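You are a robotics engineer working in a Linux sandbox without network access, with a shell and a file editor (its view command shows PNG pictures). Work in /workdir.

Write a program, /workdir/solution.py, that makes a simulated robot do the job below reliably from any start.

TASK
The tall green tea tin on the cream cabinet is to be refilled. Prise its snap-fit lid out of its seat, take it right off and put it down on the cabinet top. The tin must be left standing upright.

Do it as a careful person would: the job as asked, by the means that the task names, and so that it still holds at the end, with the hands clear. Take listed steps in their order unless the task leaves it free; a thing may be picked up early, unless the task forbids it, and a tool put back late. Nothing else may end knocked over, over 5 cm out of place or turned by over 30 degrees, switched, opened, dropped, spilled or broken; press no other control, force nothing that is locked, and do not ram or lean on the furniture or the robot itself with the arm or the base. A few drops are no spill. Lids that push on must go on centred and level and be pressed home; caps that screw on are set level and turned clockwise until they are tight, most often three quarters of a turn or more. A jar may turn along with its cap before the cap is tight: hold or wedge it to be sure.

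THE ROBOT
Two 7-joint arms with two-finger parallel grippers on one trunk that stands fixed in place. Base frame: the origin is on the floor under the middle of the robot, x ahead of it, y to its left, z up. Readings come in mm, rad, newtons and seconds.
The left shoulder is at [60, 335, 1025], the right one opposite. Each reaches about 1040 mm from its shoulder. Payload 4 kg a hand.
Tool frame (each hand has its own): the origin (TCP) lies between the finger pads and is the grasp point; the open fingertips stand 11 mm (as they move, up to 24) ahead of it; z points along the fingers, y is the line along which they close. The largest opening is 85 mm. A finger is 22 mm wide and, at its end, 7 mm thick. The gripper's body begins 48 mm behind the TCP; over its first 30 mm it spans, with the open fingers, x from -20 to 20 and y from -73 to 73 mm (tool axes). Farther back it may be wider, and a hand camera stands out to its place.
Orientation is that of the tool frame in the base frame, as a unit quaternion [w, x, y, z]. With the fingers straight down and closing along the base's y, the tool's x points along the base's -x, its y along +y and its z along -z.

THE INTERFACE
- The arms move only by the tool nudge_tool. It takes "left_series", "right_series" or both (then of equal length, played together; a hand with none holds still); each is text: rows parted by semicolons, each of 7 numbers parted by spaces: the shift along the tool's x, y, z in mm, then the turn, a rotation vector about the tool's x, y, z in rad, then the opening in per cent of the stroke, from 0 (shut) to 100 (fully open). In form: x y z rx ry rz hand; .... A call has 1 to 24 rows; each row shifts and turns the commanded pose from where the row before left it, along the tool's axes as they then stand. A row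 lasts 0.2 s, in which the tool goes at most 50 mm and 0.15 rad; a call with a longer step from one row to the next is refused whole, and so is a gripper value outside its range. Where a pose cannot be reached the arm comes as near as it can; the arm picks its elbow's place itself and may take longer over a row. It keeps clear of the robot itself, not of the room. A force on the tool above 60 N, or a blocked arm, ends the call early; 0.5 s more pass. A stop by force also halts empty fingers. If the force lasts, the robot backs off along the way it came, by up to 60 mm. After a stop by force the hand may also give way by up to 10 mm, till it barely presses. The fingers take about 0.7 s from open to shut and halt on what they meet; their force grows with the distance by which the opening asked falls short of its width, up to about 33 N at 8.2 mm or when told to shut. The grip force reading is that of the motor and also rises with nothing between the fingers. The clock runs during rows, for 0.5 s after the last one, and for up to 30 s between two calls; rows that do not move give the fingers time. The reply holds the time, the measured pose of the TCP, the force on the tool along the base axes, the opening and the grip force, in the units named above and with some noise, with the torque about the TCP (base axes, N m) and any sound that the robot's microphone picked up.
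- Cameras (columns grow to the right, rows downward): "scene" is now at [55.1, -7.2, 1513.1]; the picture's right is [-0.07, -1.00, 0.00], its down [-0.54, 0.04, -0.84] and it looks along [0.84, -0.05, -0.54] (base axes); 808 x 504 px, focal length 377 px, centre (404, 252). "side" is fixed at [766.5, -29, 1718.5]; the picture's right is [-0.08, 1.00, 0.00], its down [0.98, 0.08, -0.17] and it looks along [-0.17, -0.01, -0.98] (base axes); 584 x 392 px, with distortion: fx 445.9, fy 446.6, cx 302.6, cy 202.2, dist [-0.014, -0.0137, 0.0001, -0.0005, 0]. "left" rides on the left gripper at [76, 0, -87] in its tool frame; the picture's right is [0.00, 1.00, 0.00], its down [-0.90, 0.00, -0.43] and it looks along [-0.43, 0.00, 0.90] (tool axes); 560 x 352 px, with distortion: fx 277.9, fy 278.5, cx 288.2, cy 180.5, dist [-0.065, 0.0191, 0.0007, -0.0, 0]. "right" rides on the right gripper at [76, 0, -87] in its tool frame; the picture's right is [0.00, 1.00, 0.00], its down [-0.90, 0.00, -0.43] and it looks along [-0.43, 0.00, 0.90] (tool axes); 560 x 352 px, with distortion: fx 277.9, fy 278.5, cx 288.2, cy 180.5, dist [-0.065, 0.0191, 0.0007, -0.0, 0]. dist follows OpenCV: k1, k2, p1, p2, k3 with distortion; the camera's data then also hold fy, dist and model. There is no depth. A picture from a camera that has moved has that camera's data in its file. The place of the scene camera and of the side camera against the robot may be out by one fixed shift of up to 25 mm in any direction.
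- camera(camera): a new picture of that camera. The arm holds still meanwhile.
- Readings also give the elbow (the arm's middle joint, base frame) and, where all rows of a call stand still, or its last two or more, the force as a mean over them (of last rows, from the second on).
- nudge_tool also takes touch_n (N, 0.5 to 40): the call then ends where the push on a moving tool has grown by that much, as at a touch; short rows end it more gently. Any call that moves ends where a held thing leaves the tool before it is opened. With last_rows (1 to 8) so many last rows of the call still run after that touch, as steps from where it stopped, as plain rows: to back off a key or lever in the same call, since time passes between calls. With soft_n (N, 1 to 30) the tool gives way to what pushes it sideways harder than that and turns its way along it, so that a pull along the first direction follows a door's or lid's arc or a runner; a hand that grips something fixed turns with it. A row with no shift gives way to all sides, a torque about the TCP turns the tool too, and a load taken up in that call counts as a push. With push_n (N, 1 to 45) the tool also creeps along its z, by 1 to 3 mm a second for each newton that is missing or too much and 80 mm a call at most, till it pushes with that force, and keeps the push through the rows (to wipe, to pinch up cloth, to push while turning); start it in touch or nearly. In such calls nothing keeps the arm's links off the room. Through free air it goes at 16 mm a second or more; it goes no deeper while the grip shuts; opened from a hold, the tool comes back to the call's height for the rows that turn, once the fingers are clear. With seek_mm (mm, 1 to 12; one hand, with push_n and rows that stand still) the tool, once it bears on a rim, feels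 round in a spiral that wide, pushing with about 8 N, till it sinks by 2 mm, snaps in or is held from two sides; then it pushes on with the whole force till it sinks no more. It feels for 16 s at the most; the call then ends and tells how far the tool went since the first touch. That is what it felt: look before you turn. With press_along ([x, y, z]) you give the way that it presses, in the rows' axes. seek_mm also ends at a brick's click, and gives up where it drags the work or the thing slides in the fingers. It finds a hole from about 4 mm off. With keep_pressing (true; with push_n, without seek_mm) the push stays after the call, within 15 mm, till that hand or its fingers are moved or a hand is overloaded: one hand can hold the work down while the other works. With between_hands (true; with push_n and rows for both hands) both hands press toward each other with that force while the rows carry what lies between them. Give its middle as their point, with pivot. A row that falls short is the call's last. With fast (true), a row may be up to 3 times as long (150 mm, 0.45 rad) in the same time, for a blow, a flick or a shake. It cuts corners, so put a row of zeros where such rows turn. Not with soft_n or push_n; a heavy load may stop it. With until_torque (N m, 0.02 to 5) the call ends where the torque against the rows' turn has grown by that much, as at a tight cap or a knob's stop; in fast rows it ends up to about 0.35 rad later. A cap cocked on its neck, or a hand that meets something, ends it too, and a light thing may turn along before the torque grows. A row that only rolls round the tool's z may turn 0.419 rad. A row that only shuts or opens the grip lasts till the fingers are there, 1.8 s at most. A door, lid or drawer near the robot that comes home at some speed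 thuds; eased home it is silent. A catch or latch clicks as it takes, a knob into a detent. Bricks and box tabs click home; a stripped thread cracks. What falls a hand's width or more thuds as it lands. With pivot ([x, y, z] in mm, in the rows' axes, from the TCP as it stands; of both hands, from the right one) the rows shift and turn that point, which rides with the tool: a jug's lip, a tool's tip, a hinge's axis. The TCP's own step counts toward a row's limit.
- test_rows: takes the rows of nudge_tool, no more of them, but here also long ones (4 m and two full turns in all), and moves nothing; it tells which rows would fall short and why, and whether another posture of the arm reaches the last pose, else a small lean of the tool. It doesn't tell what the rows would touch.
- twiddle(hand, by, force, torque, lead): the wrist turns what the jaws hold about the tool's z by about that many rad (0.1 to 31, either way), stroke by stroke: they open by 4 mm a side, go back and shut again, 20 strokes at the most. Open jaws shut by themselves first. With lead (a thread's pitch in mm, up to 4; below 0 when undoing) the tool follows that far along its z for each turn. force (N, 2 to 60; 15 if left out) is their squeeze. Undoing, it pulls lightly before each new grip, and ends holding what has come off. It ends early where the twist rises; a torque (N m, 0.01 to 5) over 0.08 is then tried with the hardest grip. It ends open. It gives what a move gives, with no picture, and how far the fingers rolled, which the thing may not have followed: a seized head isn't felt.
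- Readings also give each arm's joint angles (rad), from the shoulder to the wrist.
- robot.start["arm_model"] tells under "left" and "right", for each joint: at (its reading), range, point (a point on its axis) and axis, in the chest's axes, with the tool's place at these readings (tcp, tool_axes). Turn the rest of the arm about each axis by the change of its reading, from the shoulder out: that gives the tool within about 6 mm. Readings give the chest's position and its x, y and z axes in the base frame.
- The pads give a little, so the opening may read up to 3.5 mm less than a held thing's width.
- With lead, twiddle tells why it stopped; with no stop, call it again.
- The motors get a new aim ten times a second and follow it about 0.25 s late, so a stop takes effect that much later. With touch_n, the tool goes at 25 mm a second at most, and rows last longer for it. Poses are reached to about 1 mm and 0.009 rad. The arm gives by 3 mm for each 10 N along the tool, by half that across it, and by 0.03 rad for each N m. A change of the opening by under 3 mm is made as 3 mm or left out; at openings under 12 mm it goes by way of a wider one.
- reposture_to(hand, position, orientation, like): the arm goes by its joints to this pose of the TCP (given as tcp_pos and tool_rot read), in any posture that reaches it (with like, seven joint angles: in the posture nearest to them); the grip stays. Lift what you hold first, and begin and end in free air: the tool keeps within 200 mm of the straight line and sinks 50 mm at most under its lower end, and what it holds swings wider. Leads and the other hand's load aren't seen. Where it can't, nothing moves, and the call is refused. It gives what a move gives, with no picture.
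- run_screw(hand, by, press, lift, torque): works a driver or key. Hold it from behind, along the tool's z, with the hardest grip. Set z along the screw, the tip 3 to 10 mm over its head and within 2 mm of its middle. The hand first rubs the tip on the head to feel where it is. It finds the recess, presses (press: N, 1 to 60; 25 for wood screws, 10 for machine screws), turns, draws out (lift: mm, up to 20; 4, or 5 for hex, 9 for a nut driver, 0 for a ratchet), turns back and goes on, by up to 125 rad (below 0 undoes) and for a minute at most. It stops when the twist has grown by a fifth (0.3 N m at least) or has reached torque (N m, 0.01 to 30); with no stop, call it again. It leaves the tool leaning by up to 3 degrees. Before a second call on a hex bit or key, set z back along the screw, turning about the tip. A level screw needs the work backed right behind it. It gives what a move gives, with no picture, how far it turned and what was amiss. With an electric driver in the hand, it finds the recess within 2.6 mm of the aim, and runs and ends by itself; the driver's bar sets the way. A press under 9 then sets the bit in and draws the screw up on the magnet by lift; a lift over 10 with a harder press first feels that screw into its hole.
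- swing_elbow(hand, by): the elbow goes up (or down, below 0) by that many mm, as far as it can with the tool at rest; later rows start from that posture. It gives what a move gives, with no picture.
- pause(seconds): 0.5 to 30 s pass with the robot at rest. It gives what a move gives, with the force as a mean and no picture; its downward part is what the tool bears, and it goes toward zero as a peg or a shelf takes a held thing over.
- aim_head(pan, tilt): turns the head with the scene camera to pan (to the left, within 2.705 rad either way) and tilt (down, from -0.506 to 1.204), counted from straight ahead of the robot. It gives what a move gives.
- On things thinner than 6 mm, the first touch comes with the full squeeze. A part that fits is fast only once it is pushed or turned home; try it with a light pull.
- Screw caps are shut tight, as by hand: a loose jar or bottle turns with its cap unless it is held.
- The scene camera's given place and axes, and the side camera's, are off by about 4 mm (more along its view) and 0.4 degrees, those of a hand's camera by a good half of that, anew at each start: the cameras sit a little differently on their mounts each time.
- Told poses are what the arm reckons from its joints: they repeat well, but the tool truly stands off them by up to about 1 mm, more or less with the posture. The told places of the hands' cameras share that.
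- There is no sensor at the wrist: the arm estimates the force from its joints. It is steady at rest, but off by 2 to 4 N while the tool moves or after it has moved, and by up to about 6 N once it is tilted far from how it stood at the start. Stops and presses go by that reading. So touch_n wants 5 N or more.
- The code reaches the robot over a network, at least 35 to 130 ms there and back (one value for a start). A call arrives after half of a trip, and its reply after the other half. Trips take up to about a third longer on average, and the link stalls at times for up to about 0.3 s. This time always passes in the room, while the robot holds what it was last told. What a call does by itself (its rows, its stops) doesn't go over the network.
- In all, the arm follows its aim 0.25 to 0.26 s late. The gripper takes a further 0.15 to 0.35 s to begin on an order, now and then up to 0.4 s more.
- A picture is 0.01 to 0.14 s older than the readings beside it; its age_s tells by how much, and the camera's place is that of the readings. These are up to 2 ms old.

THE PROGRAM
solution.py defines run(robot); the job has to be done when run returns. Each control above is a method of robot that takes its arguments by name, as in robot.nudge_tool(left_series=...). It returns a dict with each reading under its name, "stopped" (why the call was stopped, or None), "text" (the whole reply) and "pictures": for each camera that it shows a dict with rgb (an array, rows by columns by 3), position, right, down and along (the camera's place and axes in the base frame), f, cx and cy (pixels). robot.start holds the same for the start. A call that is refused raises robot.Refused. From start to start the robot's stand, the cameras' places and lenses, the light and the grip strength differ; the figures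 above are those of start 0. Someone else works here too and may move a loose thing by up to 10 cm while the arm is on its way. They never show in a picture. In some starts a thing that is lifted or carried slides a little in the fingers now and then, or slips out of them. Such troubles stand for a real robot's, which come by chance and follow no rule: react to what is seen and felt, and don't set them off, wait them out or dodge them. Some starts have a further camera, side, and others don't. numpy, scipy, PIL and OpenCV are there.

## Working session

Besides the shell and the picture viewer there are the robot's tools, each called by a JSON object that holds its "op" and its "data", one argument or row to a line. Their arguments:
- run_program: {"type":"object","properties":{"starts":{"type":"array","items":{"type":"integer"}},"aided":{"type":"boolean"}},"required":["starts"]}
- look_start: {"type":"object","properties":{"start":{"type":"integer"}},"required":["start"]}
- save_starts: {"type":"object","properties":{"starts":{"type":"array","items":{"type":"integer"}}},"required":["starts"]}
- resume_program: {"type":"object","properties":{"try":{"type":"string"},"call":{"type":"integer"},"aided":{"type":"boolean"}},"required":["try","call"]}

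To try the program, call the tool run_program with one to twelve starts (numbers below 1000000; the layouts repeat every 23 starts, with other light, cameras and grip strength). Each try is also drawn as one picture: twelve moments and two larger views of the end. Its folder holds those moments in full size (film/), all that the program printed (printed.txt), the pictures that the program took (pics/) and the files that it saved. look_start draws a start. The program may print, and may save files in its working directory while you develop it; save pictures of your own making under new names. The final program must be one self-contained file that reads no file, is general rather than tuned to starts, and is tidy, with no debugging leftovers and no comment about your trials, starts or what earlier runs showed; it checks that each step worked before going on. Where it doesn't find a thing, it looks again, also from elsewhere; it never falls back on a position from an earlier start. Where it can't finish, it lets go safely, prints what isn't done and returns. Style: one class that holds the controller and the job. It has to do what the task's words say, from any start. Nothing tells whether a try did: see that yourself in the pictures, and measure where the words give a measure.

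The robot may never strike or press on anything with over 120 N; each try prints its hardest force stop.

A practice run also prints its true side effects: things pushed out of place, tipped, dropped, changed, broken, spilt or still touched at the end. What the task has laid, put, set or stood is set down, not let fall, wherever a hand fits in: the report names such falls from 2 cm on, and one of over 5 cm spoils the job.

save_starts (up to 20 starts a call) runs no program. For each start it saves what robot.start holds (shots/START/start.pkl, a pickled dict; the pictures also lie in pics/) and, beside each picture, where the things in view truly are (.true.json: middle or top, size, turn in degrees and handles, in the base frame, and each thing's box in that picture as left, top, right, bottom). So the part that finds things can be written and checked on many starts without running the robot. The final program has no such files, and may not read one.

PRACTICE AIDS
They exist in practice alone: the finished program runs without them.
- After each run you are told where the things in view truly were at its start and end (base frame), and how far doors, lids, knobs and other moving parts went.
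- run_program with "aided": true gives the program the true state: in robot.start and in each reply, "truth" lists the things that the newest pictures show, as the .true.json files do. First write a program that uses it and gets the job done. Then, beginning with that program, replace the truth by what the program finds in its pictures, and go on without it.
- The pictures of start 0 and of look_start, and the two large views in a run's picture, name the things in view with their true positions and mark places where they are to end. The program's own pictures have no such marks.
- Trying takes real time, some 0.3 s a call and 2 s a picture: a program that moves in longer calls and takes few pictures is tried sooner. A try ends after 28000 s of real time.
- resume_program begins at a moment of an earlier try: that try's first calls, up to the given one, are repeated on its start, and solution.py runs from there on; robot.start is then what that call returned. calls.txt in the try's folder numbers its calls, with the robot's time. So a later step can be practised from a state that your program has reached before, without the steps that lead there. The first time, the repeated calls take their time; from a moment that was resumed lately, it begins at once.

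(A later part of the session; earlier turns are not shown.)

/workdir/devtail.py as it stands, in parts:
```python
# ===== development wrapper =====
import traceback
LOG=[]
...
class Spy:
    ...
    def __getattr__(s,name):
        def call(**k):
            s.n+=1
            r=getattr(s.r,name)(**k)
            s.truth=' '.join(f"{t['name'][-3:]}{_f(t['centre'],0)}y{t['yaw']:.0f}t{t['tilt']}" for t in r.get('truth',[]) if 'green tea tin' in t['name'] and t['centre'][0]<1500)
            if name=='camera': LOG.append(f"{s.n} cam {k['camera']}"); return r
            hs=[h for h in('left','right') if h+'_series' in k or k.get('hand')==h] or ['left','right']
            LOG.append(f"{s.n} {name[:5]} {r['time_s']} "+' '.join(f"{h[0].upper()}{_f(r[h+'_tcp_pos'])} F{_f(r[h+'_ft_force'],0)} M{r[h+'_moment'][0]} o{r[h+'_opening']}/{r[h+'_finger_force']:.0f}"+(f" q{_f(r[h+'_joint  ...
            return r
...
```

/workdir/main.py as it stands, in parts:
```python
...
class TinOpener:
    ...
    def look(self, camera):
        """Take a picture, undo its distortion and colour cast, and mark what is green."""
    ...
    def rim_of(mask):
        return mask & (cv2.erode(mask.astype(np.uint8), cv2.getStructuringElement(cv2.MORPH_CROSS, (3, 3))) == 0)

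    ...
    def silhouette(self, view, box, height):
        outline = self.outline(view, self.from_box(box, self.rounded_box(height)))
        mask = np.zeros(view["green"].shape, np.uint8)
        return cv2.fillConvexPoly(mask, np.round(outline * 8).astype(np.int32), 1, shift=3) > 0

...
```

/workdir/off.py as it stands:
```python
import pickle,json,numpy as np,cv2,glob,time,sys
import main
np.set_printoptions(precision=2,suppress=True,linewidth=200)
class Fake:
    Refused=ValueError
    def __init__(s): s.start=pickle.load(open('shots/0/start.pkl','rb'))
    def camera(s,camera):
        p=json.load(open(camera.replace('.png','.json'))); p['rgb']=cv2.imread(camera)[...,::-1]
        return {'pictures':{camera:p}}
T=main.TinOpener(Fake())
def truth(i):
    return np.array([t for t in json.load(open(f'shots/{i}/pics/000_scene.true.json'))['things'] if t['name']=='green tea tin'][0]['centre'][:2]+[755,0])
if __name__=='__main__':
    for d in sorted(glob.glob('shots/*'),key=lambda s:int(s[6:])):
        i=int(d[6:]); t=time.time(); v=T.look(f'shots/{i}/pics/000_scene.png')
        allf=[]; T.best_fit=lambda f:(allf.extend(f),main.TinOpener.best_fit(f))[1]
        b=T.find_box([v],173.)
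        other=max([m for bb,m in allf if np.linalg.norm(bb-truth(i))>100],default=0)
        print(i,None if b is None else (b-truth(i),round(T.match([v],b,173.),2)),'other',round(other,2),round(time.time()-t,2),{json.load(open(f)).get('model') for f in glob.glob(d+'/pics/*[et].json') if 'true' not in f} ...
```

```bash
cd /workdir; grep -v " cam " runs/009_start8/log.txt | cut -c1-210
```

```text
2 repos 13.1 R[650.0,-174.4,1031.6] F[1,-1,-0] M0.16 o85.3/0 q[-0.6,0.7,-1.2,2.0,2.0,0.6,-1.7] tin[890,0,832]y0t0 lid[890,0,919]y0t0  
3 repos 26.2 L[649.8,165.7,1031.7] F[1,-1,-1] M-0.2 o85.3/0 q[-0.5,0.6,-1.2,2.0,1.9,0.7,-1.7] tin[890,0,832]y0t0 lid[890,0,919]y0t0  
   SIGHT True [888.0,-3.9,758.3] y-0.5 m0.63 n7 | tin[890,0,832]y0t0 lid[890,0,919]y0t0
   SHARE_OUT_HANDS ('right', 'left', (0.61, 10.0)) m0.00 spot None | tin[890,0,832]y0t0 lid[890,0,919]y0t0
6 nudge 28.9 R[771.6,-3.4,1022.6] F[2,0,1] M0.08 o85.3/0 q[0.2,0.9,-1.0,1.3,1.8,1.1,-1.5] tin[890,0,832]y0t0 lid[890,0,919]y0t0  
7 nudge 31.4 L[721.8,-3.2,850.6] F[-1,1,-3] M-0.34 o85.3/0 q[0.3,1.4,-0.8,1.6,2.8,1.6,-2.3] tin[890,0,832]y0t0 lid[890,0,919]y0t0  
   SIGHT True [884.1,0.1,757.7] y4.6 m0.80 n7 | tin[890,0,832]y0t0 lid[890,0,919]y0t0
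10 nudge 34.0 L[802.6,-6.9,820.0] F[0,0,-1] M-0.28 o85.3/0 q[0.3,1.5,-0.8,1.3,2.7,1.4,-2.3] tin[890,0,832]y0t0 lid[890,0,919]y0t0  
   SIGHT True [885.5,-0.0,757.7] y4.6 m0.83 n1 | tin[890,0,832]y0t0 lid[890,0,919]y0t0
13 nudge 35.7 L[858.5,-2.8,812.8] F[-2,0,-2] M-0.43 o85.3/0 q[0.3,1.6,-0.8,1.1,2.7,1.3,-2.2] tin[890,0,832]y0t0 lid[890,0,919]y0t0  
   SIGHT True [891.2,1.9,757.7] y-1.2 m0.75 n4 | tin[890,0,832]y0t0 lid[890,0,919]y0t0
15 nudge 37.7 L[858.8,-2.1,813.6] F[-1,-0,-2] M-0.27 o69.9/32 q[0.3,1.6,-0.8,1.1,2.7,1.3,-2.2] tin[892,1,833]y4t0 lid[892,1,919]y4t0  
   SIGHT True [893.5,3.8,757.7] y4.6 m0.74 n4 | tin[892,1,833]y4t0 lid[892,1,919]y4t0
   CHOOSE_SPOT None m0.00 spot [930.7,-272.2,757.7,0.1] | tin[892,1,833]y4t0 lid[892,1,919]y4t0
18 nudge 39.6 R[883.3,-0.7,967.0] F[-0,1,-2] M-0.03 o47.2/0 q[0.2,1.2,-1.0,0.9,1.8,0.9,-1.2] tin[892,1,833]y4t0 lid[892,1,919]y4t0  
19 nudge 42.3 R[883.5,-0.9,950.0] F[0,-0,2] M0.13 o47.2/0 q[0.2,1.2,-0.9,0.9,1.8,0.9,-1.3] tin[892,1,833]y4t0 lid[892,1,919]y4t0  row 10 (right hand): the force on the tool changed by as much as
20 nudge 43.8 R[883.3,-1.1,949.9] F[1,0,2] M0.03 o47.2/0 q[0.2,1.2,-0.9,0.9,1.8,0.8,-1.3] tin[892,1,833]y4t0 lid[892,1,919]y4t0  row 5 (right hand): the force on the tool changed by as much as 
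21 nudge 44.7 R[883.8,0.1,965.3] F[1,-0,1] M0.05 o47.2/0 q[0.2,1.2,-0.9,0.9,1.8,0.9,-1.2] tin[892,1,833]y4t0 lid[892,1,919]y4t0  
22 nudge 46.0 R[883.8,0.1,965.5] F[2,-0,0] M0.08 o85.3/0 q[0.2,1.2,-0.9,0.9,1.8,0.9,-1.2] tin[892,1,833]y4t0 lid[892,1,919]y4t0  
   FEEL_LEVEL None m0.00 spot [930.7,-272.2,755.3,0.1] | tin[892,1,833]y4t0 lid[892,1,919]y4t0
23 nudge 46.8 R[884.0,0.1,958.7] F[-0,0,1] M0.07 o85.3/0 q[0.2,1.2,-0.9,0.9,1.8,0.9,-1.3] tin[892,1,833]y4t0 lid[892,1,919]y4t0  
24 nudge 48.5 R[883.8,0.1,932.1] F[1,-0,2] M0.19 o85.3/0 q[0.2,1.2,-0.9,0.9,1.8,0.8,-1.3] tin[892,1,833]y4t0 lid[892,1,919]y4t0  
25 nudge 49.5 R[883.8,0.1,929.6] F[1,1,2] M0.07 o85.3/0 q[0.2,1.2,-0.9,0.9,1.8,0.8,-1.3] tin[892,1,833]y4t0 lid[892,1,919]y4t0  
26 nudge 51.1 R[883.7,-0.1,929.8] F[1,0,3] M0.07 o69.9/33 q[0.2,1.2,-0.9,0.9,1.8,0.8,-1.3] tin[892,1,833]y4t0 lid[892,1,919]y4t0  
27 nudge 51.9 L[859.3,-2.1,813.3] F[-3,2,6] M-0.22 o69.9/33 R[884.1,-0.7,929.9] F[2,0,-3] M0.07 o69.9/33 tin[892,1,833]y4t0 lid[892,1,919]y4t0  
28 nudge 52.6 L[860.3,-2.1,813.5] F[-4,2,7] M0.04 o69.9/32 R[884.4,-0.4,930.3] F[2,-0,-7] M-0.32 o69.9/32 tin[893,1,833]y5t0 lid[893,1,920]y5t0  
29 nudge 53.5 L[861.2,-1.4,813.3] F[-1,2,6] M0.03 o69.9/33 R[884.1,-0.2,935.3] F[1,-1,0] M0.11 o69.9/32 tin[894,2,833]y5t0 lid[892,2,925]y4t2 pop 
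30 nudge 54.9 L[860.2,-2.1,813.3] F[1,2,-0] M-0.24 o69.9/32 R[883.3,0.2,959.0] F[3,0,-1] M0.02 o69.9/33 tin[893,1,833]y5t0 lid[891,2,949]y4t1  
   PRISE True m0.00 spot [930.7,-272.2,755.3,0.1] | tin[893,1,833]y5t0 lid[891,2,949]y4t1
31 nudge 58.0 R[920.4,-273.0,958.3] F[1,1,-1] M0.03 o69.9/32 q[-0.3,1.1,-1.0,1.1,1.7,0.6,-1.0] tin[893,0,833]y4t0 lid[929,-271,943]y4t0  
32 nudge 60.0 R[920.4,-273.1,799.6] F[1,0,-1] M0.03 o69.9/33 q[-0.3,1.4,-0.9,1.2,2.2,0.5,-1.5] tin[892,0,833]y4t0 lid[928,-271,785]y5t1  
33 nudge 63.4 R[920.1,-272.4,779.3] F[0,-0,2] M0.12 o69.9/33 q[-0.3,1.4,-0.9,1.2,2.3,0.5,-1.5] tin[892,0,833]y4t0 lid[928,-271,764]y5t0  row 14 (right hand): the force on the tool changed by as much as
34 nudge 64.9 R[920.2,-272.5,779.4] F[0,0,2] M0.07 o69.9/32 q[-0.3,1.4,-0.9,1.2,2.3,0.5,-1.5] tin[892,0,833]y4t0 lid[928,-271,764]y5t0  row 5 (right hand): the force on the tool changed by as much as 
35 nudge 66.0 R[920.1,-272.5,778.9] F[1,0,1] M0.09 o85.3/0 q[-0.3,1.4,-0.9,1.2,2.3,0.5,-1.5] tin[892,0,833]y4t0 lid[928,-271,764]y5t0  
36 nudge 68.0 R[919.5,-272.8,988.3] F[2,1,-0] M0.05 o85.3/0 q[-0.3,1.1,-1.0,1.1,1.6,0.6,-0.9] tin[892,0,833]y4t0 lid[928,-271,764]y5t0  
37 nudge 70.7 R[663.5,-169.5,1038.4] F[3,-1,-0] M0.23 o85.3/0 q[-0.5,0.6,-1.2,1.9,1.9,0.6,-1.6] tin[892,0,833]y4t0 lid[928,-271,764]y5t0  
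   LID_ON_TIN None m0.00 spot [930.7,-272.2,755.3,0.1] | tin[892,0,833]y4t0 lid[928,-271,764]y5t0
39 nudge 71.9 L[859.3,-2.3,813.1] F[-1,1,-1] M-0.35 o85.3/0 q[0.3,1.5,-0.7,1.1,2.7,1.3,-2.3] tin[892,0,832]y4t0 lid[928,-271,764]y5t0  
40 nudge 73.8 L[770.4,-9.4,823.6] F[1,0,-2] M-0.21 o85.3/0 q[0.3,1.5,-0.8,1.4,2.7,1.5,-2.3] tin[892,0,832]y4t0 lid[928,-271,764]y5t0  
41 nudge 76.5 L[663.1,170.2,1038.2] F[2,0,-2] M-0.28 o85.3/0 q[-0.5,0.6,-1.1,1.9,1.9,0.5,-1.7] tin[892,0,832]y4t0 lid[928,-271,764]y5t0  
42 nudge 77.3 L[663.1,170.2,1038.3] F[1,0,-2] M-0.27 o85.3/0 R[663.9,-169.6,1038.5] F[1,-1,-0] M0.23 o85.3/0 tin[892,0,832]y4t0 lid[928,-271,764]y5t0  
   SIGHT True [888.9,-1.1,755.3] y10.8 m0.50 n13 | tin[892,0,832]y4t0 lid[928,-271,764]y5t0
   FIND_LOOSE_LID [924.2,-268.4,755.3] y4.1 m0.69 spot [930.7,-272.2,755.3,0.1] | tin[892,0,832]y4t0 lid[928,-271,764]y5t0
```

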